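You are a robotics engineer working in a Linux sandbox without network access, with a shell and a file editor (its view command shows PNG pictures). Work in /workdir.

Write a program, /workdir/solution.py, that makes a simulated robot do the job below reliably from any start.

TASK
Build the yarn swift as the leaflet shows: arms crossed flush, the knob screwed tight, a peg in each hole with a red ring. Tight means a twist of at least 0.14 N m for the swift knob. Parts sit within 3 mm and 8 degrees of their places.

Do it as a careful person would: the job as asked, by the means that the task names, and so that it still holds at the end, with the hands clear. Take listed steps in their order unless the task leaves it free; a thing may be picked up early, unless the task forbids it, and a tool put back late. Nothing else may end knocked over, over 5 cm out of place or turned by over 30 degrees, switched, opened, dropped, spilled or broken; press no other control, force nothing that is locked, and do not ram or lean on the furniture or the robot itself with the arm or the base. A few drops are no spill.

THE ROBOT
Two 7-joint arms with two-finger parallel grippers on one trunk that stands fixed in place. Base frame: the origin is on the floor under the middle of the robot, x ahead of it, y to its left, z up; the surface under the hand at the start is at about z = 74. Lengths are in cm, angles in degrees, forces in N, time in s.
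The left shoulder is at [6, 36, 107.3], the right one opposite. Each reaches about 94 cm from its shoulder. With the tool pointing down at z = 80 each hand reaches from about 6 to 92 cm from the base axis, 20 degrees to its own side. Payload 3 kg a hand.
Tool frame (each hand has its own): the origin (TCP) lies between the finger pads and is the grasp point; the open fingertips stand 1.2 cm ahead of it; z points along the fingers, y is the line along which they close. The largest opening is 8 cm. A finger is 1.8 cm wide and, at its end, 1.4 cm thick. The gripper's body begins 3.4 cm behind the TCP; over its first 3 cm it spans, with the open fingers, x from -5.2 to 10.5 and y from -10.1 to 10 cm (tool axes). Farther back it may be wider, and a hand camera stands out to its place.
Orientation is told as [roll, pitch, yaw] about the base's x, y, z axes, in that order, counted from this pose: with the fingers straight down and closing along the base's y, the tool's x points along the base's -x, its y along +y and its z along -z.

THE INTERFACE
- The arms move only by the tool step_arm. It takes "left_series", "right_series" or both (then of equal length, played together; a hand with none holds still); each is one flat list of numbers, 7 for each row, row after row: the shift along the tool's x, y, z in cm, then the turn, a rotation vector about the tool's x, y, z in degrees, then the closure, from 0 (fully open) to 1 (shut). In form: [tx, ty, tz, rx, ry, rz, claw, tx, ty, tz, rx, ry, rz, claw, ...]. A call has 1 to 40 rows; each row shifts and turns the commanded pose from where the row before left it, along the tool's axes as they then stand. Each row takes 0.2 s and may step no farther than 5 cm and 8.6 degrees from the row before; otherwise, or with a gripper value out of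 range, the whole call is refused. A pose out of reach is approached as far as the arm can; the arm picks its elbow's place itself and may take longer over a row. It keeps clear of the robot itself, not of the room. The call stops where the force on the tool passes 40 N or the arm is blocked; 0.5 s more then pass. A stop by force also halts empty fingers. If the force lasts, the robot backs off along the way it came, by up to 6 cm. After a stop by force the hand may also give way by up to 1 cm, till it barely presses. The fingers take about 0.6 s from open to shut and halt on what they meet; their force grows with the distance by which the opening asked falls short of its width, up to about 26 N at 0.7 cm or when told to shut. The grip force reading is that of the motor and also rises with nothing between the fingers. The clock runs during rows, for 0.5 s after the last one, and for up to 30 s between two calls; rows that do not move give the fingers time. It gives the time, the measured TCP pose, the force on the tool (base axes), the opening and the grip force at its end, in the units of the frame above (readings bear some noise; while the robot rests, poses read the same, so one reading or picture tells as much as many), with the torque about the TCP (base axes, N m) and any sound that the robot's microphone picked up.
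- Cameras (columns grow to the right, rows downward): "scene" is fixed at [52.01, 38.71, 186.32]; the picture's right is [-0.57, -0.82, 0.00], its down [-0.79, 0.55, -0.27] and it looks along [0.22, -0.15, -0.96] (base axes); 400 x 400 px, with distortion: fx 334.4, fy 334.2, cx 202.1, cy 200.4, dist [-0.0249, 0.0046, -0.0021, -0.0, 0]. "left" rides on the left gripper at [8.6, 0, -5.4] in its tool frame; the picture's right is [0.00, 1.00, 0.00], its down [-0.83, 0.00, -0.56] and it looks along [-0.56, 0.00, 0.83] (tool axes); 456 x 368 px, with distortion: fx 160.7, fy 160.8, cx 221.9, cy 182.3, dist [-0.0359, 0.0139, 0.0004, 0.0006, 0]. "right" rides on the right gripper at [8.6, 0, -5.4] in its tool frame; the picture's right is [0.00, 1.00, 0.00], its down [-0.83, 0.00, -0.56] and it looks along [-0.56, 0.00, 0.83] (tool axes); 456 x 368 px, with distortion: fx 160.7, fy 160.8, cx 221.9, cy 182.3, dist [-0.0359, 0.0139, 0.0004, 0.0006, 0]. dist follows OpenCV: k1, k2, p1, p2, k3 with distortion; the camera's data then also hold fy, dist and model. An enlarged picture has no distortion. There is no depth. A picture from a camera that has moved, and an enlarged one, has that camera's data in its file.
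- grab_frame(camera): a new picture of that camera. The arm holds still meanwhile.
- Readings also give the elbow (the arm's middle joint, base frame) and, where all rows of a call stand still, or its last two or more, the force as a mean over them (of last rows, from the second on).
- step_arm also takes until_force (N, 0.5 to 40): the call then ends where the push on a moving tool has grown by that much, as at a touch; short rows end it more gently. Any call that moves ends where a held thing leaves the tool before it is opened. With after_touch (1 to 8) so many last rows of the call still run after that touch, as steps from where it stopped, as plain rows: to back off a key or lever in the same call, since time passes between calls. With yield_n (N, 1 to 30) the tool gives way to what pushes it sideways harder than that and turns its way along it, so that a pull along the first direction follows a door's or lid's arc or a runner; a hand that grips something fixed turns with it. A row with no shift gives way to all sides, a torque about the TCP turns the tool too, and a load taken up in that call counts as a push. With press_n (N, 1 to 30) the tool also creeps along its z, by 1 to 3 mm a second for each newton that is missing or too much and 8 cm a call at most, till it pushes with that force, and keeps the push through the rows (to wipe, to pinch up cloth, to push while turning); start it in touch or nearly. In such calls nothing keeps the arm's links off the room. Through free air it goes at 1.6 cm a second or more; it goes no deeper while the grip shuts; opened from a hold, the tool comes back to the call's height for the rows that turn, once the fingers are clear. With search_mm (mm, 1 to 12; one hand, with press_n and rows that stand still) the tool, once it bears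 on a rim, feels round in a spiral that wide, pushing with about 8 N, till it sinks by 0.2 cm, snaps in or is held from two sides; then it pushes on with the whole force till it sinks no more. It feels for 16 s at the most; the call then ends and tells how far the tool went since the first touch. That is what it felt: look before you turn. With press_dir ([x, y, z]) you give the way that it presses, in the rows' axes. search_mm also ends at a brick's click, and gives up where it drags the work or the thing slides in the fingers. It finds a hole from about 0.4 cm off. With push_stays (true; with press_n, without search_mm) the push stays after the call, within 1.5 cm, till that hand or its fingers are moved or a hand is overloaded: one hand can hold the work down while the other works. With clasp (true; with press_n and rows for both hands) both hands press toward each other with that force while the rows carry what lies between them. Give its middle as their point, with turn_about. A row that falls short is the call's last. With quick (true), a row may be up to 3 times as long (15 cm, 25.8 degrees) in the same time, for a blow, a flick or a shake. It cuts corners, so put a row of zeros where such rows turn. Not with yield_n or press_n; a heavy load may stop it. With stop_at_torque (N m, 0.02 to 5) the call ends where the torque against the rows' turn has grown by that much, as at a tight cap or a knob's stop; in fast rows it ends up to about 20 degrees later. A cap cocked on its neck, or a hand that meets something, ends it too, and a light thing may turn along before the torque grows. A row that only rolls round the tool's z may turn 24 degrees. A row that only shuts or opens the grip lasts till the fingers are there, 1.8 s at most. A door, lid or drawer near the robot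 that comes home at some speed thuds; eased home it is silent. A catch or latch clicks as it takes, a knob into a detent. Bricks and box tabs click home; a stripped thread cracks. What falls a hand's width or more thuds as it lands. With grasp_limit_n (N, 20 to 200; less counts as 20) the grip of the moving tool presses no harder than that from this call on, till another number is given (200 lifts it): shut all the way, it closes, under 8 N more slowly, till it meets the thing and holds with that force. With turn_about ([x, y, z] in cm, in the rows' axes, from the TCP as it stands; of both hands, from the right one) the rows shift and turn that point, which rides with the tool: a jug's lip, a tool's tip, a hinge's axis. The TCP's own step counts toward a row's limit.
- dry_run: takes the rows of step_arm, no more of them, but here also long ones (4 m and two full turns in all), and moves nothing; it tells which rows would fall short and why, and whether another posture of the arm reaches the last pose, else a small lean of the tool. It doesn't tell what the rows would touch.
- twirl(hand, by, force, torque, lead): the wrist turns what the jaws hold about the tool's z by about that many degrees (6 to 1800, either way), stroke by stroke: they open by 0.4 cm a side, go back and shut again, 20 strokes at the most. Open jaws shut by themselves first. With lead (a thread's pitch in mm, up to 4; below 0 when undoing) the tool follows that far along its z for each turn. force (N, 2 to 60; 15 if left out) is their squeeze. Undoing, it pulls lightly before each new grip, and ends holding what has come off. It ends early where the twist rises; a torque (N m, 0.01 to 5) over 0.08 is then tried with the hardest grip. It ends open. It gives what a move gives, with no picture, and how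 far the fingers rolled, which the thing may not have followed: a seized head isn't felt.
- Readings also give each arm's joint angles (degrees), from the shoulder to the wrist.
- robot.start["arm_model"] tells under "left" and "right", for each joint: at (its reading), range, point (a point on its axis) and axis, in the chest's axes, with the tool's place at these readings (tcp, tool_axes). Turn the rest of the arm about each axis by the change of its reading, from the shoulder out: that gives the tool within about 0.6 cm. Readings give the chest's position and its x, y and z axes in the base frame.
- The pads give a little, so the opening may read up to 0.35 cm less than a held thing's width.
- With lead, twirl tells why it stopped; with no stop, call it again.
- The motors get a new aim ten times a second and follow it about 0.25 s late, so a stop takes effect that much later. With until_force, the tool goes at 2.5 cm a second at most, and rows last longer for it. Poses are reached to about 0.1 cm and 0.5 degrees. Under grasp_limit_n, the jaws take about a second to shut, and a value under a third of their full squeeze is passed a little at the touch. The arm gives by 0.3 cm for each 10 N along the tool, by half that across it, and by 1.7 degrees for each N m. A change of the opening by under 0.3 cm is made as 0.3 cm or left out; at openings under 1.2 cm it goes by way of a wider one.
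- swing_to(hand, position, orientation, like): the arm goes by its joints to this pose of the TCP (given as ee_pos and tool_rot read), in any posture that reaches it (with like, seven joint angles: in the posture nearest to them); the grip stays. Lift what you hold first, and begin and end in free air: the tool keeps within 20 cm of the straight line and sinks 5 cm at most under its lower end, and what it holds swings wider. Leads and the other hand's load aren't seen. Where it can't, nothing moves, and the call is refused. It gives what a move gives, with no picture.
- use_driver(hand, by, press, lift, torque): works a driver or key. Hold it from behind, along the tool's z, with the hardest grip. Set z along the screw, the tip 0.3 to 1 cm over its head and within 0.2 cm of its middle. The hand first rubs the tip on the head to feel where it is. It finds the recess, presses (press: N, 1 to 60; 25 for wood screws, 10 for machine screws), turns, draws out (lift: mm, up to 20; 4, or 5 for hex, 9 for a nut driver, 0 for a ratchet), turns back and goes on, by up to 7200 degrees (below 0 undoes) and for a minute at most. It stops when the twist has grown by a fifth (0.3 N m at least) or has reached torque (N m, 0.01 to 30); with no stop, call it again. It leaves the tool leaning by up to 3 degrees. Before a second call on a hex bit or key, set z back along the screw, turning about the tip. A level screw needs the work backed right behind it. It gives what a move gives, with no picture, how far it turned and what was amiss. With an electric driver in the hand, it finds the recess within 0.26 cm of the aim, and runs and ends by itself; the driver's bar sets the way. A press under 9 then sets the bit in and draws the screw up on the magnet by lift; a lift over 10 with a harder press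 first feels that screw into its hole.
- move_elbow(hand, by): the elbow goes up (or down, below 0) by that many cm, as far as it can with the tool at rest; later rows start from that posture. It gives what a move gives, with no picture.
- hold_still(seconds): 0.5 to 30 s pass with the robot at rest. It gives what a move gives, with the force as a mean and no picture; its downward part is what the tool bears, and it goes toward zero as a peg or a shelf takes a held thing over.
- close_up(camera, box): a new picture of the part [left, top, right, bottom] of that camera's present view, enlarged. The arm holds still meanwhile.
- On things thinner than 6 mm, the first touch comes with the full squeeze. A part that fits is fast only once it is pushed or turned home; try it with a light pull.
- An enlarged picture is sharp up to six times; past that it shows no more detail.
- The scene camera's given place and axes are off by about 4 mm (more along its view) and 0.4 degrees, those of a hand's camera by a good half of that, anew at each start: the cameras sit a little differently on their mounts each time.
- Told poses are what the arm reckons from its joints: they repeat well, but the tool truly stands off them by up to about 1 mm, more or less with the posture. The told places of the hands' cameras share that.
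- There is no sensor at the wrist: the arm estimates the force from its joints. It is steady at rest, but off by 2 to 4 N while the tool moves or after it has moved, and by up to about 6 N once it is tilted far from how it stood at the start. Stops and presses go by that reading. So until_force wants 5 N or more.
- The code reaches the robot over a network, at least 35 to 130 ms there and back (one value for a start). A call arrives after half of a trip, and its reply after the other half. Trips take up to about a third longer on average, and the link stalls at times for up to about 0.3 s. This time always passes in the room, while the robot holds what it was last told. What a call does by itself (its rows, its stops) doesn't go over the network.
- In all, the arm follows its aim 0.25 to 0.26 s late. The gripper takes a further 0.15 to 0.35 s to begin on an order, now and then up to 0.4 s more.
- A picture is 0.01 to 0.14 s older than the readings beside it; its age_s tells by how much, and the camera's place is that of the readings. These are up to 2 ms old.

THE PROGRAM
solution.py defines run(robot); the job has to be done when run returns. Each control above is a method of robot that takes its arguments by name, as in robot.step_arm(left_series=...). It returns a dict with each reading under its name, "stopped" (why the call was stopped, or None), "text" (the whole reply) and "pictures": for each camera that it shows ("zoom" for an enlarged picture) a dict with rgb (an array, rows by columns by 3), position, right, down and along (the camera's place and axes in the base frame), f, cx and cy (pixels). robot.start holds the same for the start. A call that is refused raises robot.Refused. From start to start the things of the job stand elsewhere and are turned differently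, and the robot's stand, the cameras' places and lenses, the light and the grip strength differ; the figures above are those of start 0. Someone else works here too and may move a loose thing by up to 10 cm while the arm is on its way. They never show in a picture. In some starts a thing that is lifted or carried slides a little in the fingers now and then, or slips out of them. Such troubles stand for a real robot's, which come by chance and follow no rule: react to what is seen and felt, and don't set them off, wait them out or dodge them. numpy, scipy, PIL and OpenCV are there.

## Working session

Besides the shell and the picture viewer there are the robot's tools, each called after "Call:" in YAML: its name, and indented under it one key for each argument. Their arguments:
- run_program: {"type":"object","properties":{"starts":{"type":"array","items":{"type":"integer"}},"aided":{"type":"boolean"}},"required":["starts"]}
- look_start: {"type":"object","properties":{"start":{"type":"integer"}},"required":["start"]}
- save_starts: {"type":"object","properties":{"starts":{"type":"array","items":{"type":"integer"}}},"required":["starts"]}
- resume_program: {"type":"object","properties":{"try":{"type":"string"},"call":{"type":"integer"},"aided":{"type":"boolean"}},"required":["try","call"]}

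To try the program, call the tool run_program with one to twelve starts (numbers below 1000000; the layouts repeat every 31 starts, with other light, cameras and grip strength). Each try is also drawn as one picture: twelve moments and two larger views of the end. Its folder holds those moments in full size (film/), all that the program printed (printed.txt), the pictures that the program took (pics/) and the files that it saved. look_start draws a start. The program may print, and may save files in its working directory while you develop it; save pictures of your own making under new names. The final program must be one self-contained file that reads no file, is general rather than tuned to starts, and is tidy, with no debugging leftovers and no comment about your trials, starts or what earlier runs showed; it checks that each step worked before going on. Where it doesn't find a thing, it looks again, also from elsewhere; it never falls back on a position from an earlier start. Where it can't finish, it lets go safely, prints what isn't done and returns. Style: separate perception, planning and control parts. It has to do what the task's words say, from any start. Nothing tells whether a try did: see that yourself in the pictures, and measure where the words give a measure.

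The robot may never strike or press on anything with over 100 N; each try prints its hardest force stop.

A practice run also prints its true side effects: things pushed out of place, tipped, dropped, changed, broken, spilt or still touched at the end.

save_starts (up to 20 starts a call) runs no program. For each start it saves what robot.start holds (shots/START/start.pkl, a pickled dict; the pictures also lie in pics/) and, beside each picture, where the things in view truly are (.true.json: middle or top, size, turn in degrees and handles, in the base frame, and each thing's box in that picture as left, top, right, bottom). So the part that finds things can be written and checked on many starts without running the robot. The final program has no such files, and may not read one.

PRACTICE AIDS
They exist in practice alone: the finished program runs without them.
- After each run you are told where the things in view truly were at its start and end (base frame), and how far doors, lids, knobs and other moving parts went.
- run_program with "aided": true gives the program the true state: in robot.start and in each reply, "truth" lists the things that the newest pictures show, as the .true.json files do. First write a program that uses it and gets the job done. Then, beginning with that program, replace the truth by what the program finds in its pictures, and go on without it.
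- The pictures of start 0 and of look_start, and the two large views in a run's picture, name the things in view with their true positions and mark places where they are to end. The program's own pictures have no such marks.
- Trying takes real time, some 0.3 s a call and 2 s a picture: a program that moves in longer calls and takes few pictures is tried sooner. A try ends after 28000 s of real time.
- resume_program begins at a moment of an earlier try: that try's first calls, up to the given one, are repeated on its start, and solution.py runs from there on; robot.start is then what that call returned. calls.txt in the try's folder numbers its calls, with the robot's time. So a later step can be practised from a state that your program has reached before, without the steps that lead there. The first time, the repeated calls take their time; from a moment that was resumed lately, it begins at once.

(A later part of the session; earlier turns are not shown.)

```bash
cd /workdir && cat src/14_observer.py src/30_control.py
```

```text
# =============================================================================
# Perception: keeping the world up to date
# =============================================================================

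# The regions of a part, in its own frame, of which enlarged pictures are taken.
FOCUS = {"foot": [box(2.4, 2.4, 3.0, SPINDLE_TOP)], "ring": [box(1.5, 1.5, 0, 1)], "knob": [box(1.7, 1.7, 0, 2.6)],
         "lower arm": [box(2.8, 1.7, 0, 2)], "upper arm": [box(2.8, 1.7, 0, 2)], "rack": [box(10, 2.2, 0, 2)],
         "peg": [box(0.9, 0.9, 0, 3.2), box(0.9, 0.9, 7.5, PEG_LENGTH)]}
SHAFT = [box(0.9, 0.9, TENON, PEG_LENGTH)]
LEAST_SUPPORT = 0.66


def corners(region, margin):
    low, high = np.array(region, float)
    return np.array(list(itertools.product(*zip(low - margin, high + margin))))


def stances(name, hint):
    """The poses in which a part may have come to rest at a hinted place."""
    position = hint[:3, 3]
    if name in PEGS:
        return [resting(name, position, yaw_of(hint) + way, 90) for way in (0, 180)]
    if name in ARMS or position[2] > TABLE + HUB_TOP - 0.5:
        return [hint]
    leans = (62, 90, 165) if name == "knob" else (35, 90)
    return [hint] + [resting(name, position, yaw, lean) for lean in leans for yaw in range(0, 360, 45)]


class Observer:
    """Measures where the things are in the pictures of the hands' cameras."""

    def __init__(self, world):
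        self.world = world

    # ---- single parts ----

    def screened(self, hand, name, views):
        """The views with everything that may hide a part in them."""
        screens = self.world.screens([name])
        if hand.load not in (None, name):
            screens.append((hand.load_pose, part_of(hand.load).boxes))
        return [view.behind(screens) for view in views]

    def match(self, hand, wide, name, pose, spread, focus=None):
        """Fits a part's outline in the wide view and in enlarged pictures."""
        shape = part_of(name).shape
        pivot = hand.grip if name == hand.load else upright_pivot(name, pose)
        if max(spread[:3]) > 0.9:
            pose = fit_outline(self.screened(hand, name, [wide]), shape, pose, spread, pivot).pose
            spread = 0.5 * np.array(spread)
        views = [wide] + [hand.look_closer(wide, carry(pose, corners(region, max(spread[:3]))))
                          for region in focus or FOCUS[kind_of(name)]]
        return fit_outline(self.screened(hand, name, views), shape, pose, spread, pivot)

    def locate(self, hand, wide, name, spread, focus=None):
        """Measures a part that is near where it was last seen."""
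        match = self.match(hand, wide, name, self.world.poses[name], spread, focus)
        if match.support < LEAST_SUPPORT:
            self.world.forget(name)
            raise Setback(f"the {name} isn't where it was last seen")
        self.world.move(name, match.pose)
        return match.pose

    def pinpoint(self, hand, wide, name, reach):
        """Measures a part, however it lies, that may be off by `reach` cm."""
        pose = self.world.poses[name]
        if lean_of(pose) > 4:
            return self.locate(hand, wide, name, (reach, reach, 0.2, 2, 2, (2.5 if name in ARMS else 12) * reach))
        return self.locate(hand, wide, name, (reach, reach, 0.15, 0, 0, 2.5 * reach * (name in ARMS)))

    def measure_load(self, hand, wide):
        """Measures how the part sits in the fingers, searching more widely if it has slid."""
        matches = []
        for spread in ((0.3, 0.12, 0.3, 1, 2.5, 1), (0.9, 0.15, 0.9, 1, 6, 1), (1.6, 0.2, 1.6, 2, 20, 2)):
            matches.append(self.match(hand, wide, hand.load, hand.load_pose, spread))
            if matches[-1].support > 0.84:
                break
        best = max(matches, key=lambda match: match.support)
        if best.support < LEAST_SUPPORT:
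            raise Setback(f"the {hand.load} can't be made out in the fingers")
        hand.held = inverse(wide.tool) @ best.pose

    def identify(self, hand, name, hint, views):
        """Tells from close views of a hinted place whether a dropped part is there, and notes how it lies."""
        shape, views = part_of(name).shape, self.screened(hand, name, views)
        swing = 10 if name in ARMS + PEGS else 20

        def fitted(pose, share):
            spread = share * np.array([1.5 + (name in ARMS + PEGS), 1.5, 1.2, swing, swing, swing])
            return fit_outline(views, shape, pose, spread, upright_pivot(name, pose))

        matches = sorted((fitted(pose, 1.0) for pose in stances(name, hint)), key=lambda match: -match.support)
        best = max((fitted(match.pose, 0.4) for match in matches[:4]), key=lambda match: match.support)
        if best.support < LEAST_SUPPORT:
            return False
        pose, world = best.pose, self.world
        flat = lean_of(pose) < (2.5 if name in ARMS else 10)
        world.move(name, level(pose[:3, 3], yaw_of(pose)) if flat else pose)
        if flat and name in SEAT and world.seated(name):
            world.mount(name, world.poses[name])
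        return True

    def depth_in_hole(self, hand, hole, focus):
        """How far the tip of the held peg is under the arm's top; an arm that it pushes on tips away."""
        match = self.match(hand, hand.look(), hole.arm, self.world.poses[hole.arm], (0.3, 0.3, 0.3, 1, 4, 2), focus)
        x, y, z = carry(inverse(match.pose), hand.load_pose[:3, 3])
        return ARM_HEIGHT - z if match.support > LEAST_SUPPORT and np.hypot(x - hole.offset, y) < 0.6 else 0.0

    def read_rings(self, wide, name):
        """Notes how red the rings round an arm's inner, middle and outer holes are."""
        pose, logs = self.world.poses[name], np.log(wide.rgb + 6)
        redness = logs[..., 0] - logs[..., 1:].max(-1)
        scores = []
        for radius in HOLE_RADII:
            points = carry(pose, np.vstack([circle(0.84, (x, 0, ARM_HEIGHT), 0.2)[0] for x in (-radius, radius)]))
            points = points[wide.sees(points)]
            scores.append(np.median(wide.sample(redness, wide.project(points))) if len(points) > 8 else -np.inf)
        if np.isfinite(scores).all():
            self.world.redness[name] += scores

    def calibrate(self, hand, name, pairs):
        """Finds the camera's true place on the hand from pairs of views of one thing."""
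        pose, tools, sightings = self.world.poses[name], [], []
        for pair in pairs:
            views, shape = self.screened(hand, name, pair), part_of(name).shape
            match = fit_outline(views, shape, pose, (1.0, 1.0, 0.6, 0.6, 0.6, name == "rack"))
            match = fit_outline(views, shape, match.pose, (0.3, 0.3, 0.3, 0.3, 0.3, 0.5 * (name == "rack")))
            if match.support > LEAST_SUPPORT:
                tools.append(pair[0].tool)
                sightings.append(carry(inverse(pair[0].camera), match.pose[:3, 3]))
        if len(tools) < len(pairs) - 1:
            self.world.forget(name)
            raise Setback(f"the {name} isn't where it was last seen")
        mount, position, miss = fit_mount(tools, sightings, hand.mount, TABLE)
        if miss > 0.5:
            raise Setback(f"the views of the {name} don't agree")
        hand.mount, hand.calibrated = mount, True
        self.world.move(name, level(position, yaw_of(pose)))

    # ---- the table as a whole ----

    def vanished(self, view):
        """The things in whose place this view shows the bare table."""
        bare = (Survey.tint(view)[..., 0] < 0.06).astype(np.uint8)
        depth = cv2.distanceTransform(cv2.medianBlur(bare, 3), cv2.DIST_L2, 3)
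        names = []
        for name, pose in self.world.poses.items():
            centres = placed_balls(name, pose)[:, :3]
            distances = np.linalg.norm(centres - view.eye, axis=-1)
            misses = view.sample(depth, view.project(centres)) * distances / view.focal[0]
            if name not in self.world.mounted and (view.sees(centres) & (distances < 50) & (misses > 1)).mean() > 0.1:
                names.append(name)
        return names

    def watch(self, wide):
        """Raises a setback if something has left its place."""
        names = self.vanished(wide)
        for name in names:
            self.world.forget(name)
        if names:
            raise Setback("moved: " + ", ".join(names))

    def start_survey(self, views):
        """Maps the table from these views, drops the things that have left their places, and finds the foot."""
        world, survey = self.world, Survey(views)
        if not world.inset.any():
            world.inset = CELL * cv2.distanceTransform(survey.top, cv2.DIST_L2, 5)
            world.backdrop = survey.find_backdrop()
        survey.top = world.inset > 1.2
        for name in itertools.chain(*map(self.vanished, views)):
            world.forget(name)
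        if "foot" not in world.poses:
            for hint in survey.hints("foot", ()):
                world.move("foot", survey.refine("foot", hint))
        return survey

    def take_stock(self, survey, examine):
        """Searches for whatever isn't known; `examine` is called to look closely at a thing that was lost."""
        world = self.world
        for name, pose in world.poses.items():
            survey.explain(name, pose)
        for name in world.missing():
            if name in PEGS and "rack" in world.poses:
                for position in world.rack_holes():
                    if name not in world.poses and survey.peg_stands(level(position)):
                        world.move(name, level(position))
            hints = [] if name in world.poses else world.spindle_hints(name) + survey.hints(name, world.missing())
            for hint in hints:
                if name in PEGS or name in SEAT and name in world.lost:
                    examine(name, hint)
                else:
                    world.move(name, survey.refine(name, hint))
                if name in world.poses:
                    break
            if name in world.poses:
                survey.explain(name, world.poses[name])

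    # ---- the swift ----

    def read_cross(self, hand, wide):
        """Finds how the arms on the spindle stand, after they may have turned."""
        world, tint = self.world, Survey.tint(wide)
        arms = [name for name in ARMS if name in world.mounted]
        along = np.r_[np.arange(-17, -8, 0.5), np.arange(8.5, 17.5, 0.5)]
        stations = [(x, y, SEAT["lower arm"] + 1.6) for x in along for y in (-1.2, 0, 1.2)]

        def tints(yaw, points):
            return wide.sample(tint, wide.project(carry(level(world.axis, yaw), points)))

        def cover(yaw):
            return sum(np.mean(tints(yaw + 90 * k, stations)[:, 0] > 0.14) for k in range(len(arms)))

        def shade(yaw):
            red, _, bright = np.nanmedian(tints(yaw, [(x, 0, 7.0) for x in (-6, -5, -4, 4, 5, 6)]), 0)
            return red - bright

        yaw = max(np.arange(0, 180 / len(arms)), key=cover)
        if len(arms) == 2:
            yaw = min((yaw, yaw + 90), key=shade)
        before = yaw_of(world.poses["lower arm"])
        world.move("lower arm", level(world.axis + SEAT["lower arm"] * UP, before + wrapped(yaw - before, 180)))
        self.locate(hand, wide, "foot", (1.2, 1.2, 0, 0, 0, 0))
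        self.locate(hand, wide, arms[-1], (0.3, 0.3, 0.4, 0, 0, 5), [box(9, 1.7, 0, 2)])

    def knob_gap(self, hand, wide):
        """How far the knob stands over its seat, judged against the upper arm in the same view."""
        knob = self.locate(hand, wide, "knob", (0.5, 0.5, 0.4, 0, 0, 0))
        return knob[2, 3] - TABLE - SEAT["knob"]

    def read_hole(self, hand, wide, hole, names):
        """Notes a peg that stands in this hole, under the first of the names that is free."""
        for name in [name for name in names if name not in self.world.poses][:1]:
            match = self.match(hand, wide, name, level(hole.position), (0.4, 0.4, 0.3, 2, 2, 0), SHAFT)
            if match.support > LEAST_SUPPORT:
                self.world.mount(name, match.pose)


# =============================================================================
# Control: one hand with its arm and its camera
# =============================================================================

def camera_pose(picture):
    axes = np.stack([picture["right"], picture["down"], picture["along"]], -1)
    return frame(picture["position"], Rotation.from_matrix(axes).as_matrix())


class Hand:
    """Moves one arm, works its fingers and takes pictures with its camera."""

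    def __init__(self, robot, name):
        self.robot, self.name = robot, name
        self.reading = robot.start
        self.closure = 0.0
        self.load, self.held, self.origin = None, None, None
        self.told_mount = inverse(self.pose) @ camera_pose(robot.start["pictures"][name])
        self.mount = self.told_mount
        self.calibrated = False

    def read(self, key):
        return self.reading[f"{self.name}_{key}"]

    @property
    def pose(self):
        return frame(self.read("ee_pos"), turn(*self.read("tool_rot")) @ TOOL_DOWN)

    @property
    def width(self):
        return self.read("width")

    @property
    def twist(self):
        return self.read("wrist_torque")[2]

    @property
    def load_pose(self):
        return self.pose @ self.held

    @property
    def grip(self):
        """Where the tool stands in the frame of its load."""
        return inverse(self.held)

    # ---- moving ----

    def send(self, steps, **options):
        """Plays rows of six numbers with the present closure, and tells why they stopped."""
        series = [float(value) for step in steps for value in (*step, self.closure)]
        self.reading = self.robot.step_arm(**{f"{self.name}_series": series}, **options)
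        stopped = self.reading["stopped"]
        if self.load and (self.width < hold_of(self.load).width - 0.6 or "left the tool" in (stopped or "")):
            slip, self.load = Slip(self.load, self.load_pose), None
            raise slip
        return stopped

    def follow(self, poses, **options):
        steps = []
        for before, after in zip([self.pose] + poses, poses):
            change = inverse(before) @ after
            steps.append(np.r_[change[:3, 3], Rotation.from_matrix(change[:3, :3]).as_rotvec(degrees=True)])
        for first in range(0, len(steps), 40):
            stopped = self.send(steps[first:first + 40], **options)
            if stopped:
                return stopped
        return None

    def glide(self, goal):
        """Goes straight to a pose through free air."""
        step, swing = (3.0, 6.5) if self.load else (4.6, 8.2)
        stopped = self.follow(glide_path(self.name, self.pose, goal, step, swing))
        if stopped or not self.is_at(goal, 1.5, 6):
            raise Setback(f"the {self.name} hand didn't get to its place ({stopped})")

    def is_at(self, goal, distance, angle):
        error = inverse(self.pose) @ goal
        return (np.linalg.norm(error[:3, 3]) < distance
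                and np.degrees(Rotation.from_matrix(error[:3, :3]).magnitude()) < angle)

    def settle(self, goal, tip=(0, 0, 0)):
        """Goes to a pose and takes out what error is left, judged at the point `tip` of the tool."""
        self.glide(goal)
        for _ in range(4):
            if np.linalg.norm(carry(self.pose, tip) - carry(goal, tip)) < 0.04 and self.is_at(goal, 0.2, 0.5):
                break
            self.glide(goal)

    def probe(self, goal, force=7.0, step=0.4):
        """Goes slowly toward a pose; True if it met something on the way."""
        return bool(self.follow(glide_path(self.name, self.pose, goal, step, 3.0), until_force=force))

    def roll(self, angle, advance=0.0, rate=20, **options):
        """Turns the tool about its own axis, clockwise as seen from above, by `rate` degrees a row."""
        count = int(np.ceil(abs(angle) / rate)) or 1
        if self.send([np.array([0, 0, advance, 0, 0, angle]) / count] * count, **options):
            raise Setback(f"the {self.name} hand was stopped while it turned")

    def wiggle(self, radius):
        """Goes once round a small level circle under a light push down."""
        start = self.pose
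        self.follow([shifted(start, radius * heading(angle)) for angle in range(0, 391, 30)] + [start],
                    press_n=3, press_dir=[float(value) for value in -start[2, :3]])

    def weave(self, drop, sway, swings):
        """Sinks by `drop` cm while it swings to and fro by the vector `sway`; True if it met something."""
        start, shares = self.pose, np.arange(1, 8 * swings + 1) / (8 * swings)
        return bool(self.follow([shifted(start, np.sin(2 * np.pi * swings * share) * sway - share * drop * UP)
                                 for share in shares], until_force=7))

    def rise(self, height):
        self.glide(shifted(self.pose, height * UP))

    def rest(self):
        self.reading = self.robot.hold_still(seconds=0.5)

    def open(self, opening):
        self.load, self.closure = None, 1 - opening / 8
        self.send([np.zeros(6)])

    def close(self):
        self.closure = 1.0
        self.send([np.zeros(6)])

    # ---- looking ----

    def view(self, picture):
        tool = camera_pose(picture) @ inverse(self.told_mount)
        return View(picture, tool @ self.mount, tool, [(tool, hand_screens(self.width))])

    def look(self):
        self.rest()
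        return self.view(self.robot.grab_frame(camera=self.name)["pictures"][self.name])

    def look_closer(self, wide, points):
        """An enlarged picture of the part of the wide view that holds these points."""
        pixels = np.clip(wide.project(points), 0, wide.size)
        low, high = pixels.min(0), pixels.max(0)
        half = wide.size * np.clip(((high - low + 10) / wide.size).max(), 1 / 6, 1) / 2
        middle = np.clip((low + high) / 2, half, wide.size - half)
        reply = self.robot.close_up(camera=self.name, box=[float(v) for v in (*(middle - half), *(middle + half))])
        return self.view(reply["pictures"]["zoom"])
```

```bash
cd /workdir && sed -n 1,360p src/20_plan.py
```

```text
# =============================================================================
# Planning: the hands' shape and reach, and the ways to hold each part
# =============================================================================

SHOULDERS = {"left": np.array([6.0, 36.0, 107.3]), "right": np.array([6.0, -36.0, 107.3])}
WRIST_MIDDLE = {"left": -45.0, "right": 45.0}
WRIST_SPAN = 148.0
SWEEP = float(np.hypot(ARM_LENGTH / 2, ARM_WIDTH / 2))
LOOK_HEIGHT = 6.0
TIPPED = 30.0

# width: across the part where it is held; tips: height of the fingertips over its underside.
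Hold = namedtuple("Hold", "width openings tips tilts offsets")
HOLDS = {
    "foot": Hold(0.8, (3.5,), 4.9, range(-30, 31, 5), (0,)),
    "ring": Hold(3.0, (5.0, 4.0), 0.18, range(-32, 33, 4), (0,)),
    "lower arm": Hold(3.4, (5.6, 4.4), 0.22, range(-28, 17, 4), (0, -2, 2)),
    "upper arm": Hold(3.4, (5.6, 4.4), 0.22, range(-28, 17, 4), (-3.2, 3.2, -3.8, 3.8)),
    "knob": Hold(3.4, (5.4, 4.4), 0.75, range(-32, 33, 4), (0,)),
    "peg": Hold(1.3, (3.4, 2.6), 7.0, range(-20, 21, 4), (0,)),
}
# For a round part that has tipped over: the places along its axis where it may be held,
# and how far the fingertips reach under that axis.
TIPPED_HOLDS = {"ring": ((0.5,), 0.6), "knob": ((1.6,), 0.75), "peg": ((8.0, 6.0, 4.2), 0.6)}

Grasp = namedtuple("Grasp", "hand pose grip opening cost")


def hold_of(name):
    return HOLDS[kind_of(name)]


def tip_depth(tilt):
    """How far the lowest corner of the fingertips is under the TCP."""
    return 1.2 * np.cos(np.radians(tilt)) + 0.7 * np.sin(np.radians(abs(tilt)))


def grip_on(name, tilt=0.0, offset=0.0):
    """Where the tool stands in the frame of an upright part that it holds."""
    return tool_pose((offset, 0, hold_of(name).tips + tip_depth(tilt)), 0, tilt)


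def is_tipped(name, pose):
    return name not in ARMS and lean_of(pose) > TIPPED


@functools.lru_cache(maxsize=None)
def hand_boxes(opening):
    """The hand as boxes in its own frame: seven for body, fittings, camera and wrist, then the fingers."""
    half = opening / 2
    boxes = [box(2.2, 10.2, -10.5, -3.5), box(3.2, 3.2, -11.0, -8.0), [(-5.3, -1.6, -8.3), (-2.2, 1.6, -4.0)],
             [(7.7, -1.4, -8.2), (10.6, 1.4, -4.7)], [(2.2, -0.7, -10.0), (8.0, 0.7, -6.5)],
             box(4.6, 10.0, -16.0, -10.5), box(5.5, 5.5, -26.0, -16.0)]
    for near, far, wide, back, front in ((0.0, 1.45, 0.85, -0.9, 1.2), (0.6, 2.0, 1.05, -2.0, -0.9),
                                         (0.7, 2.7, 1.1, -3.5, -2.0)):
        boxes.append([(-wide, half + near, back), (wide, half + far, front)])
        boxes.append([(-wide, -half - far, back), (wide, -half - near, front)])
    return np.array(boxes)


HAND_BODY = hand_boxes(0)[:7]


def clearance(poses, boxes, spheres):
    """The least distance between the boxes, at any of the poses, and the spheres."""
    least = 10.0
    low, high = boxes[:, 0].min(0), boxes[:, 1].max(0)
    for pose in poses:
        local = (spheres[:, :3] - pose[:3, 3]) @ pose[:3, :3]
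        near = ((local > low - 5) & (local < high + 5)).all(-1)
        if near.any():
            outside = np.maximum(np.maximum(boxes[:, 0] - local[near, None], local[near, None] - boxes[:, 1]), 0)
            least = min(least, (np.linalg.norm(outside, axis=-1).min(-1) - spheres[near, 3]).min())
    return least


def spacing(these, those):
    """The least level distance between two sets of spheres."""
    distances = np.linalg.norm(these[:, None, :2] - those[:, :2], axis=-1) - these[:, None, 3] - those[:, 3]
    return distances.min(initial=50.0)


def lowest(pose, boxes):
    """The height over the table of the lowest corner of the boxes."""
    return pose[2, 3] + (boxes * pose[2, :3]).min(1).sum(-1).min() - TABLE


def spare_reach(hand, tool):
    """How much farther the arm could stretch when the tool stands at this pose."""
    offset, axis = tool[:3, 3] - SHOULDERS[hand], tool[:3, 2]
    outward = offset - (offset @ axis) * axis
    return 71.9 - np.linalg.norm(offset - 20.7 * axis - 8.8 * outward / np.linalg.norm(outward))


def bearing(hand, position):
    return azimuth(np.asarray(position)[:2] - SHOULDERS[hand][:2])


def wrist_turn(hand, tool):
    """The tool's yaw, counted from the middle of what the wrist allows there."""
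    return wrapped(yaw_of(tool) - bearing(hand, tool[:3, 3]) - WRIST_MIDDLE[hand])


def wrist_yaw(hand, position, turned):
    return bearing(hand, position) + WRIST_MIDDLE[hand] + turned


def nearest_hand(position):
    return min(HANDS, key=lambda hand: gap(position, SHOULDERS[hand]))


def within_reach(hand, position, limit):
    """The position, drawn toward the shoulder till it is no farther away than the limit."""
    excess = max(gap(position, SHOULDERS[hand]) - limit, 0.0)
    return np.asarray(position, float) - excess * heading(bearing(hand, position))


def eased(steps):
    """The shares of a way after each of about this many steps, with shorter ones at both ends."""
    count = int(np.ceil(steps + 2)) if steps > 0.5 else 1
    speeds = np.minimum(np.minimum(np.arange(1, count + 1), np.arange(count, 0, -1)), 3)
    return np.cumsum(speeds) / speeds.sum()


def glide_path(hand, start, goal, step, swing):
    """Poses along a straight line, turning the way that the wrist allows."""
    yaws = [wrist_yaw(hand, p[:3, 3], wrist_turn(hand, p)) for p in (start, goal)]
    leans = [turn(z=-yaw) @ p[:3, :3] for yaw, p in zip(yaws, (start, goal))]
    bend = Rotation.from_matrix(leans[0].T @ leans[1]).as_rotvec()
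    shift = goal[:3, 3] - start[:3, 3]
    steps = max(np.linalg.norm(shift) / step, (abs(yaws[1] - yaws[0]) + np.degrees(np.linalg.norm(bend))) / swing)
    return [frame(start[:3, 3] + share * shift,
                  turn(z=yaws[0] + share * (yaws[1] - yaws[0])) @ leans[0]
                  @ Rotation.from_rotvec(share * bend).as_matrix())
            for share in eased(steps)]


def slide_path(pose, shift, angle, step):
    """The motions by which an arm is shifted and turned about its middle, `step` cm apart at its ends."""
    steps = (np.linalg.norm(shift) + np.radians(abs(angle)) * SWEEP) / step
    return [shifted(orbit(pose[:3, 3], share * angle), share * shift) for share in eased(steps)]


def upright_grips(name, pose, toward, tilts):
    """Ways to grip an upright part, as (cost, the part turned to suit the hand, grip)."""
    hold = hold_of(name)
    spins = (0, 180) if name in ARMS else toward - yaw_of(pose) + np.arange(-180, 180, 7.5)
    grips = [(abs(tilt) / 8 + abs(offset) - min(np.abs(hold.offsets)), grip_on(name, tilt, offset))
             for tilt in tilts or hold.tilts for offset in hold.offsets]
    for turned in (pose @ level(yaw=spin) for spin in spins):
        awkward = abs(wrapped(yaw_of(turned) - toward)) / 90
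        yield from ((cost + awkward, turned, grip) for cost, grip in grips)


def tipped_grips(name, pose, toward):
    """Ways to grip a round part that has tipped over, across its axis."""
    (stations, dip), axis = TIPPED_HOLDS[kind_of(name)], pose[:3, 2]
    for yaw in azimuth(axis) + np.arange(0, 360, 180 if lean_of(pose) < 155 else 30):
        along = np.cross(heading(yaw + 90), axis)
        along /= np.linalg.norm(along)
        turned = frame(pose[:3, 3], np.c_[along, np.cross(axis, along), axis])
        for tilt, station in itertools.product(range(-48, 29, 4), stations):
            grip = inverse(turned) @ tool_pose(carry(pose, station * UP) + (tip_depth(tilt) - dip) * UP, yaw, tilt)
            if clearance([grip], HAND_BODY, part_of(name).balls) > 0.2:
                yield abs(tilt) / 24 + abs(wrapped(yaw - toward)) / 180, turned, grip


def least_lean(name, grip):
    """The smallest lean at which the hand can bring a held part down on the table; None if there is none."""
    for lean in (-90, 90) if name in PEGS else (0,) if name in ARMS else sorted(range(-104, 105, 4), key=abs):
        tool = resting(name, TABLE * UP, 0, lean) @ grip
        if lowest(tool, HAND_BODY) > 0.7 and tool[2, 2] < -0.5:
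            return lean
    return None


# =============================================================================
# Planning: what is where
# =============================================================================

Hole = namedtuple("Hole", "arm offset position")


class World:
    """Where the things are, which of them are on the swift, and where lost ones were last seen."""

    def __init__(self):
        self.poses, self.mounted, self.lost = {}, [], {}
        self.redness = {name: np.zeros(len(HOLE_RADII)) for name in ARMS}
        self.axis = np.zeros(3)
        self.backdrop = np.zeros((0, 4))
        self.inset = np.zeros(GRID.shape[:2])

    def move(self, name, pose):
        """Notes a new pose; the swift goes along with its foot, and the cross with its arms."""
        change = np.eye(4)
        if name == "foot":
            change, self.axis = frame(pose[:3, 3] - self.axis), pose[:3, 3]
        elif name in ARMS and name in self.mounted:
            change = orbit(self.axis, yaw_of(pose) - yaw_of(self.poses[name]))
        for other in self.mounted:
            self.poses[other] = change @ self.poses[other]
        self.poses[name] = pose
        self.lost.pop(name, None)

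    def slide(self, name, motion):
        """Notes that an arm was slid; one on the spindle takes the swift along."""
        goal = motion @ self.poses[name]
        if name in self.mounted:
            self.move("foot", shifted(self.poses["foot"], goal[:3, 3] - self.poses[name][:3, 3]))
        self.move(name, goal)

    def mount(self, name, pose):
        self.move(name, pose)
        self.mounted.append(name)

    def take(self, name):
        """Notes that a part has left its place, and returns that."""
        self.mounted = [other for other in self.mounted if other != name]
        return self.poses.pop(name)

    def forget(self, name):
        """Notes that a thing has to be searched for; the ring and the arms can't leave the spindle."""
        if name in self.poses and (name not in self.mounted or name == "knob" or name in PEGS):
            self.lost[name] = self.take(name)

    def supposing(self, change):
        """A copy of the world, after `change` has been made to it."""
        world = copy.copy(self)
        world.poses, world.lost = dict(self.poses), dict(self.lost)
        change(world)
        return world

    def missing(self):
        return [name for name in ("foot", *ARMS, "rack", *PEGS, "ring", "knob") if name not in self.poses]

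    def loose(self, names):
        return [name for name in names if name in self.poses and name not in self.mounted]

    def riding(self, name):
        """The things that move when this one is slid."""
        return self.mounted + ["foot"] if name in self.mounted else [name]

    def seated(self, name):
        """Whether a part is down on the spindle; the knob only has to be on its thread."""
        position = self.poses[name][:3, 3]
        excess = position[2] - TABLE - SEAT[name]
        return gap(position, self.axis) < 0.5 and -0.5 < excess < (1.4 if name == "knob" else 0.5)

    def on_base(self, name):
        middle = middle_of(name, self.poses[name])
        return gap(middle, self.axis) < BASE_RADIUS and middle[2] > TABLE + BASE_TOP

    def spindle_hints(self, name):
        """The place on the spindle of a part that was lost right over it."""
        if name in SEAT and name in self.lost and gap(self.lost[name][:3, 3], self.axis) < 1.5:
            return [level(self.axis + (SEAT[name] + 0.5) * UP, yaw_of(self.lost[name]))]
        return []

    def spheres(self, without=()):
        return np.vstack([self.backdrop] + [placed_balls(name, pose) for name, pose in self.poses.items()
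                                            if name not in without])

    def screens(self, without=()):
        return [(pose, part_of(name).boxes) for name, pose in self.poses.items() if name not in without]

    def edge_distance(self, position):
        """How far inside the table's edge a position lies."""
        cell = np.round((np.asarray(position)[:2] - GRID[0, 0]) / CELL).astype(int)
        return self.inset[tuple(np.clip(cell, 0, np.array(self.inset.shape) - 1))]

    def peg_at(self, position):
        return any(np.linalg.norm(pose[:3, 3] - position) < 2 and not is_tipped(name, pose)
                   for name, pose in self.poses.items() if name in PEGS)

    def hole(self, arm, offset):
        """A hole of an arm, with the position of a peg that is seated in it."""
        return Hole(arm, offset, carry(self.poses[arm], (offset, 0, ARM_HEIGHT - TENON)))

    def empty_holes(self):
        """The holes with red rings that have no peg yet."""
        holes = [self.hole(arm, way * HOLE_RADII[self.redness[arm].argmax()]) for arm in ARMS for way in (-1, 1)]
        return [hole for hole in holes if not self.peg_at(hole.position)]

    def rack_holes(self):
        """The positions in the rack where a further peg could stand."""
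        positions = carry(self.poses["rack"], [(x, 0, RACK_HEIGHT - TENON) for x in RACK_HOLES])
        return [position for position in positions if not self.peg_at(position)]


# =============================================================================
# Planning: grasps, places and routes
# =============================================================================

Slide = namedtuple("Slide", "arm shift angle")
Push = namedtuple("Push", "cost start shift")
SPOTS = [np.array([x, y, TABLE]) for x in np.arange(56, 84, 2.5) for y in np.arange(-45, 70, 2.5)]


def cost_of(grasp):
    return grasp.cost if grasp else np.inf


class Planner:
    """Chooses sites, grasps and routes that keep clear of everything in the world.

    The methods named pick_... plan a grasp for one purpose; they return None where there is none.
    """

    def __init__(self, world):
        self.world = world

    def supposing(self, name, pose):
        return Planner(self.world.supposing(lambda world: world.move(name, pose)))

    # ---- single poses ----

    def obstacles(self, name, position):
        """What the hand has to clear when it works on a part at this position."""
        if position[2] < TABLE + HUB_TOP - 0.5:
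            return self.world.spheres([name])
        under = ["foot", "ring"] + list(ARMS) * (name not in ARMS)
        return self.world.spheres([name] + [other for other in under if other in self.world.mounted + ["foot"]])

    @staticmethod
    def strain(hand, tool, opening, spheres):
        """What it costs to go straight down to this pose; infinite if it can't be done."""
        spare = min(spare_reach(hand, tool), spare_reach(hand, shifted(tool, LOOK_HEIGHT * UP)))
        if spare < 0.5 or abs(wrist_turn(hand, tool)) > WRIST_SPAN or lowest(tool, HAND_BODY) < 0.7:
            return np.inf
        room = clearance([shifted(tool, rise * UP) for rise in (0, 1.5, 3, LOOK_HEIGHT)], hand_boxes(opening), spheres)
        return np.inf if room < 0.25 else 3 * max(1.2 - room, 0) + 1.5 * max(2.0 - spare, 0)

    def pick(self, name, hands=HANDS, then=lambda hand, grip: 0.0, tilts=None, limit=np.inf, extra=()):
        """The best grasp on a part, counting what `then` says it costs to go on with it."""
        pose, options = self.world.poses[name], []
        for hand in hands:
            toward, distance = bearing(hand, pose[:3, 3]), gap(pose[:3, 3], SHOULDERS[hand])
            grips = tipped_grips(name, pose, toward) if is_tipped(name, pose) else upright_grips(name, pose, toward, tilts)
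            options += [(cost + distance / 40, hand, turned, grip) for cost, turned, grip in grips if distance < 100]
        spheres = np.vstack([self.obstacles(name, pose[:3, 3]), *extra])
        best, onward = None, {}
        for cost, hand, turned, grip in sorted(options, key=lambda option: option[0]):
            key = (hand, grip.round(2).tobytes())
            if cost > limit:
                break
            for narrower, opening in enumerate(hold_of(name).openings):
                total = cost + 0.7 * narrower
                if total + onward.get(key, 0.0) < limit:
                    total += self.strain(hand, turned @ grip, opening, spheres)
                    if total < limit and key not in onward:
                        onward[key] = then(hand, grip)
                    if total + onward.get(key, 0.0) < limit:
                        limit = total + onward[key]
                        best = Grasp(hand, turned, grip, opening, limit)
        return best

    def place(self, name, hand, grip, position, yaws=None, liked=None, lean=0.0):
```

```bash
cd /workdir && sed -n 361,700p src/20_plan.py
```

```text
        """The best pose for a held part that is to rest at a position, as (cost, pose)."""
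        toward = bearing(hand, position)
        yaws = toward + np.arange(-180, 180, 15) if yaws is None else yaws
        liked = toward if liked is None else liked
        spheres, best = self.obstacles(name, position), (np.inf, None)
        for yaw in sorted(yaws, key=lambda y: abs(wrapped(y - liked))):
            cost, pose = abs(wrapped(yaw - liked)) / 90, resting(name, position, yaw, lean)
            if cost > best[0]:
                break
            cost += self.strain(hand, pose @ grip, hold_of(name).openings[-1], spheres)
            if cost < best[0]:
                best = (cost, pose)
        return best

    # ---- the spindle, the holes and the rack ----

    def seat(self, name, hand, grip):
        """The best pose for a held part in its seat on the spindle, as (cost, pose)."""
        position = self.world.axis + SEAT[name] * UP
        if name == "upper arm":
            return self.place(name, hand, grip, position, yaw_of(self.world.poses["lower arm"]) + np.array([90, 270]))
        if name == "lower arm":
            yaws = bearing(hand, position) + np.arange(-180, 180, 15)
            return self.place(name, hand, grip, position, [yaw for yaw in yaws if self.leaves_room(yaw)] or yaws,
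                              wrist_yaw(hand, position, 0))
        if name == "knob":
            return self.place(name, hand, grip, position, liked=wrist_yaw(hand, position, 120))
        return self.place(name, hand, grip, position)

    def leaves_room(self, yaw):
        """Whether the upper arm can still be lifted when the lower one is mounted at this yaw."""
        if "upper arm" not in self.world.poses:
            return True
        upper = self.world.poses["upper arm"]
        local = np.abs(carry(inverse(upper), placed_balls("lower arm", level(self.world.axis, yaw))[:, :3]))
        return not any(((local[:, 0] < x) & (local[:, 1] < y)).any() for x, y in ((20.5, 4.7), (13.5, 5.5), (7, 13)))

    def pick_for_seat(self, name, hands=HANDS, extra=()):
        if not self.can_lift(name):
            return None
        return self.pick(name, hands, lambda hand, grip: self.seat(name, hand, grip)[0],
                         (0,) if name == "knob" else None, extra=extra)

    def can_lift(self, name):
        """Whether nothing is over a part; one that is on the spindle slides up it."""
        pose = self.world.poses[name]
        spheres = self.world.spheres([name, "foot", "ring"])
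        spheres = spheres[spheres[:, 2] > middle_of(name, pose)[2] + 1.2]
        return name in PEGS and not is_tipped(name, pose) or spacing(placed_balls(name, pose), spheres) > 0

    def best_hole(self, name, hand, grip):
        """The empty hole that suits a held peg best, as (cost, hole, pose).

        The fingers close along the arm: that way the camera judges the peg's place
        best, and what it misjudges the other way the cross makes up by turning.
        """
        world, options = self.world, []
        for hole, askew in itertools.product(world.empty_holes(), (0, -20, 20)):
            yaws = yaw_of(world.poses[hole.arm]) + askew + np.array([90, 270])
            cost, pose = self.place(name, hand, grip, hole.position, yaws)
            cost += abs(askew) / 10 + 0.6 * max(9 - world.edge_distance(hole.position), 0)
            options.append((cost + gap(hole.position, world.poses["rack"][:3, 3]) / 20, hole, pose))
        return min(options, key=lambda option: option[0])

    def pick_for_hole(self, name, hands=HANDS):
        return self.pick(name, hands, lambda hand, grip: self.best_hole(name, hand, grip)[0])

    def rack_place(self, name, hand, grip):
        """The best pose in the rack for a held peg, as (cost, pose)."""
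        return min([(np.inf, None)] + [self.place(name, hand, grip, position) for position in self.world.rack_holes()],
                   key=lambda option: option[0])

    def pick_for_rack(self, name, hands=HANDS):
        if not self.can_lift(name):
            return None
        return self.pick(name, hands, lambda hand, grip: self.rack_place(name, hand, grip)[0])

    # ---- the building site ----

    def sweep_room(self, position):
        """How far the cross stays from tall things when it turns about this position."""
        spheres = self.world.spheres(self.world.mounted + ["foot"])
        tall = (spheres[:, 2] + spheres[:, 3] > TABLE + 4) & (spheres[:, 2] - spheres[:, 3] < TABLE + 8)
        return spacing(np.r_[position, SWEEP][None], spheres[tall])

    def site_cost(self, position):
        """How well a position suits the foot; infinite where the swift can't be built."""
        world, room = self.world, self.sweep_room(position)
        if room < 0.7 or world.edge_distance(position) < 7.5:
            return np.inf
        cost = 0.6 * max(3 - room, 0) + 0.5 * max(9.5 - world.edge_distance(position), 0)
        for name in world.loose(("rack", *SEAT)):
            spot = world.poses[name][:3, 3]
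            reach = gap(position, SHOULDERS[nearest_hand(spot)])
            beside = spacing(np.r_[position, BASE_RADIUS][None], placed_balls(name, world.poses[name]))
            if name in ARMS:
                if reach > 77.5 or beside < 0.7 or gap(spot, position) < 12.5:
                    return np.inf
                cost += 0.15 * max(reach - 72, 0) + 0.3 * max(2.5 - beside, 0)
            elif name == "rack":
                if reach > 86 or beside < 1:
                    return np.inf
                cost += 0.15 * max(reach - 69, 0)
            else:
                cost += 3.0 * (beside < 2) + 1.5 * (reach > 77.5 or name == "knob" and gap(spot, position) < 23)
        return cost

    def site(self):
        """The best position for the foot; it stays where it is if that is nearly as good."""
        here = self.world.axis
        options = [(self.site_cost(here) - 2.5, here)]
        for x, y in itertools.product(np.arange(56, 86, 1.0), np.arange(-16, 44, 1.0)):
            position = np.array([x, y, TABLE])
            options.append((self.site_cost(position) + 0.02 * gap(position, here), position))
        cost, position = min(options, key=lambda option: option[0])
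        return position if cost < np.inf else None

    def pick_for_site(self, name, hands=HANDS):
        site = self.site()
        return self.pick(name, hands, lambda hand, grip: self.place(name, hand, grip, site)[0])

    def mountable(self, name):
        """Whether a small part can be taken from where it lies to the spindle when its turn comes."""
        cross = np.vstack([ball_ring(radius, 6.0, 1.2) for radius in np.arange(2.0, 17, 1.8)])
        return self.pick_for_seat(name, extra=[cross + np.r_[self.world.axis, 0]] * (name == "knob")) is not None

    # ---- spots to set things aside ----

    def spots(self, name, near, tipped):
        """Free poses on the table from which a part is easy to take on, the nearest first."""
        world = self.world
        site = world.axis if world.mounted or "foot" not in world.poses else self.site()
        site = world.axis if site is None else site
        spheres = np.vstack([world.spheres([name]), np.r_[site, BASE_RADIUS if name in ARMS else SWEEP - 3]])
        for position in sorted(SPOTS, key=lambda position: gap(position, near)):
            hands = [hand for hand in HANDS if gap(position, SHOULDERS[hand]) < (72 if tipped else 76)
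                     and (tipped or gap(site, SHOULDERS[hand]) < 78)]
            if hands and world.edge_distance(position) > (8 if tipped else 5):
                toward = bearing(hands[0], position)
                for yaw in toward + np.array((180, 135, 225) if tipped else (0, -30, 30) if name in ARMS else (0,)):
                    pose = resting(name, position, yaw, 90 * tipped)
                    if spacing(placed_balls(name, pose), spheres) > (2.5 if name in ARMS else 5):
                        planner = self.supposing(name, pose)
                        if planner.pick_for_rack(name, hands) if name in PEGS else planner.pick(name, hands, limit=4.5):
                            yield pose

    def spot_finder(self, name, near):
        """A function that tells, for a hand and its grip, where to set a part aside, as (cost, pose)."""
        @functools.lru_cache(maxsize=None)
        def spots(tipped):
            return list(itertools.islice(self.spots(name, near, tipped), 12))

        def find(hand, grip):
            lean = least_lean(name, grip)
            tipped = lean is not None and abs(lean) > TIPPED - 6
            for spot in () if lean is None else spots(tipped):
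                yaws = yaw_of(spot) + np.array([180 * (lean < 0)] if tipped else [0, 180])
                position = np.r_[middle_of(name, spot)[:2], TABLE]
                cost, pose = self.place(name, hand, grip, position, yaws if tipped or name in ARMS else None, lean=lean)
                if pose is not None:
                    return cost + 6 * tipped + abs(lean) / 20, pose
            return np.inf, None
        return find

    def pick_for_spot(self, name, hands=HANDS):
        find = self.spot_finder(name, self.world.poses[name][:3, 3])
        return self.pick(name, hands, lambda hand, grip: find(hand, grip)[0]) if self.can_lift(name) else None

    def pick_plainly(self, name, hands=HANDS):
        return self.pick(name, hands, limit=6.0) if self.can_lift(name) else None

    # ---- making way: sliding an arm, which on the spindle turns the cross or hauls the swift ----

    def pick_for_slide(self, name, hands, slide):
        world, pose, opening = self.world, self.world.poses[name], hold_of(name).openings[-1]
        motions = slide_path(pose, slide.shift, slide.angle, 5.0)
        near, still = self.obstacles(name, pose[:3, 3]), world.spheres(world.riding(name))
        grasps = []
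        for hand, spin, offset in itertools.product(hands, (0, 180), np.r_[-15.5:-4:2.7, 4.7:16:2.7]):
            turned, grip = pose @ level(yaw=spin), grip_on(name, 0, offset)
            cost = self.strain(hand, turned @ grip, opening, near) + abs(abs(offset) - 10) / 10
            for motion in motions if cost < np.inf else ():
                cost += self.strain(hand, motion @ turned @ grip, opening, still) / len(motions)
            if cost < np.inf:
                grasps.append(Grasp(hand, turned, grip, opening, cost + gap(pose[:3, 3], SHOULDERS[hand]) / 40))
        return min(grasps, key=cost_of, default=None)

    def after(self, slide):
        motion = slide_path(self.world.poses[slide.arm], slide.shift, slide.angle, 50.0)[-1]
        return Planner(self.world.supposing(lambda world: world.slide(slide.arm, motion)))

    def slides_freely(self, slide):
        """Whether what is slid stays on the table and comes no closer to anything that it is next to."""
        world, pose = self.world, self.world.poses[slide.arm]
        on_spindle, others = slide.arm in world.mounted, world.spheres(world.riding(slide.arm))
        name = "foot" if on_spindle else slide.arm
        others = others[others[:, 2] - others[:, 3] < TABLE + 3]
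        least = min(spacing(placed_balls(name, world.poses[name]), others) - 0.1, 0.8)
        for motion in slide_path(pose, slide.shift, slide.angle, 3.0):
            moved = motion @ world.poses[name]
            if (spacing(placed_balls(name, moved), others) < least
                    or world.edge_distance(moved[:3, 3]) < min(7.5, world.edge_distance(pose[:3, 3]))
                    or on_spindle and self.sweep_room(moved[:3, 3]) < 0.7):
                return False
        return True

    def spin_for(self, name, purpose):
        """A turn of the cross that makes a grasp possible or much better; None if there is none."""
        arms = [arm for arm in ARMS if arm in self.world.mounted]
        best, limit = None, cost_of(purpose(self, name)) - 2.0
        for angle in sorted(range(-165, 181, 15), key=abs)[1:] if arms and limit > 3 else ():
            cost = cost_of(purpose(self.after(Slide(arms[0], 0 * UP, angle)), name)) + abs(angle) / 120
            if cost < limit:
                slides = (Slide(arm, 0 * UP, np.clip(angle, -most, most)) for most in (180, 90, 45) for arm in arms)
                slide = next((slide for slide in slides if self.pick_for_slide(slide.arm, HANDS, slide)), None)
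                if slide:
                    best, limit = slide, cost
        return best

    def slide_for(self, name, purpose):
        """The shortest slide, of the part if it is an arm and else of the swift, that makes a grasp possible."""
        arms = [name] if name in ARMS else [arm for arm in ARMS if arm in self.world.mounted and not self.world.on_base(name)]
        for length in (5, 9, 13, 17, 21):
            options = []
            for arm, yaw, angle in itertools.product(arms, range(0, 360, 30), (0, -30, 30)):
                slide = Slide(arm, length * heading(yaw), angle)
                if self.slides_freely(slide):
                    cost = cost_of(purpose(self.after(slide), name)) + abs(angle) / 60
                    if cost < np.inf:
                        options.append((cost + cost_of(self.pick_for_slide(arm, HANDS, slide)), slide))
            cost, slide = min(options, key=lambda option: option[0], default=(np.inf, None))
            if cost < np.inf:
                return slide
        return None

    # ---- making way: raking a small part with a peg ----

    def exits(self, name):
        """Straight ways, as (length, yaw), along which a part can be pushed to where a hand can take it."""
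        pose, spheres = self.world.poses[name], self.world.spheres([name])
        own, height = placed_balls(name, pose), middle_of(name, pose)[2]
        spheres = spheres[np.abs(spheres[:, 2] - height) < 1.6]
        least, ways, found = min(spacing(own, spheres) - 0.1, 0.5), list(range(0, 360, 15)), []
        for length in np.arange(2.0, 25.0, 2.0):
            for yaw in list(ways) if len(found) < 8 else ():
                moved = shifted(pose, length * heading(yaw))
                if spacing(placed_balls(name, moved), spheres) < least or self.world.edge_distance(moved[:3, 3]) < 5:
                    ways.remove(yaw)
                elif self.supposing(name, moved).pick_plainly(name):
                    ways.remove(yaw)
                    found.append((length, yaw))
        return found

    def push(self, name, exits, peg, hand, grip):
        """The best next push on a part with a held peg, which may lean to reach farther."""
        pose, boxes, best = self.world.poses[name], part_of(peg).boxes, Push(np.inf, None, None)
        middle, own = middle_of(name, pose), placed_balls(name, pose)
        floor = TABLE + BASE_TOP * self.world.on_base(name)
        spheres, others = self.world.spheres([peg]), self.world.spheres([peg, name])
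        for (length, way), lean, turned in itertools.product(exits, (0, -15, 15, -30, 30, -42), range(-180, 180, 30)):
            cost = length / 3 + abs(lean) / 15 + abs(turned) / 120
            if cost >= best.cost:
                continue
            start = resting(peg, (floor + 0.3) * UP, bearing(hand, middle) + turned, lean)
            start = shifted(start, middle - carry(start, (middle[2] - start[2, 3]) / start[2, 2] * UP))
            while clearance([start], boxes, own) < 0.4:
                start = shifted(start, -0.2 * heading(way))
            shift = min(length + 2.0, 5.0) * heading(way)
            stages = [shifted(start, change) for change in (6 * UP, 3 * UP, 0 * UP, shift / 2, shift)]
            cost += max(self.strain(hand, stage @ grip, hold_of(peg).width, spheres) for stage in stages[2::2])
            if cost < best.cost and clearance(stages, boxes, others) > 0.2:
                best = Push(cost, start, shift)
        return best

    def pick_for_rake(self, peg, hands, name, exits):
        return self.pick(peg, hands, lambda hand, grip: self.push(name, exits, peg, hand, grip).cost)

    # ---- looking, and getting about ----

    def viewpoints(self, hand, mount, position, height, count):
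        """Poses of the tool from which its camera has a free view of a position, from different sides."""
        spheres, options, chosen = self.world.spheres(), [], []
        probes = np.vstack([position + 0.5 * UP, circle(1.5, position + 0.5 * UP, 1.0)[0]])
        screens = self.world.screens([name for name, pose in self.world.poses.items()
                                      if np.linalg.norm(pose[:3, 3] - position) < 2 or name == "foot"])
        for turned, rise in itertools.product(range(-135, 136, 15), (0, 4, 8, 12)):
            yaw = wrist_yaw(hand, position, turned)
            tool = tool_pose(within_reach(hand, position - 2 * heading(yaw) + (height + rise) * UP, 73), yaw)
            camera = tool @ mount
            x, y, z = carry(inverse(camera), position)
            if max(abs(x), abs(y)) < 0.7 * z and clearance([tool], hand_boxes(8), spheres) > 2:
                hidden = sum(pierced(carry(inverse(pose), camera[:3, 3]), carry(inverse(pose), probes), boxes).mean()
                             for pose, boxes in screens)
                options.append((4 * hidden + z / 8, yaw, tool))
        while options and len(chosen) < count:
            chosen.append(min(options, key=lambda option: option[0] + sum(
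                3 * max(1 - abs(wrapped(option[1] - other[1])) / 90, 0) for other in chosen)))
        return [tool for _, _, tool in sorted(chosen, key=lambda option: option[1])]

    def route(self, hand, start, goal, opening, load=None):
        """Poses to glide through: straight up, across as low as is clear, and straight down."""
        name, held = load or (None, None)
        spheres, boxes = self.world.spheres([name]), hand_boxes(opening)
        headroom = 18.0 if "foot" in self.world.lost else 6.0 if self.world.lost else 0.8

        def clear(a, b, margin):
            path = [a] + glide_path(hand, a, b, 2.0, 6.0)
            bodies = [(path, boxes)] + ([([p @ held for p in path], part_of(name).boxes)] if name else [])
            return min(spare_reach(hand, p) for p in path) > 0.2 and all(
                min(lowest(p, shape) for p in poses) > headroom and clearance(poses, shape, spheres) > margin
                for poses, shape in bodies)

        floor = min(start[2, 3], goal[2, 3])
        for margin, height in itertools.product((1.3, 0.5), np.arange(floor, max(floor + 1, TABLE + 36), 2.0)):
            a, b = (shifted(p, max(height - p[2, 3], 0) * UP) for p in (start, goal))
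            inner = [frame(within_reach(hand, p[:3, 3], 62), p[:3, :3]) for p in (a, b)]
            for via in ([], inner[:1], inner[1:], inner):
                poses = [a] + via + [b]
                if all(clear(p, q, margin) for p, q in zip(poses, poses[1:])):
                    return poses + [goal]
        return None
```

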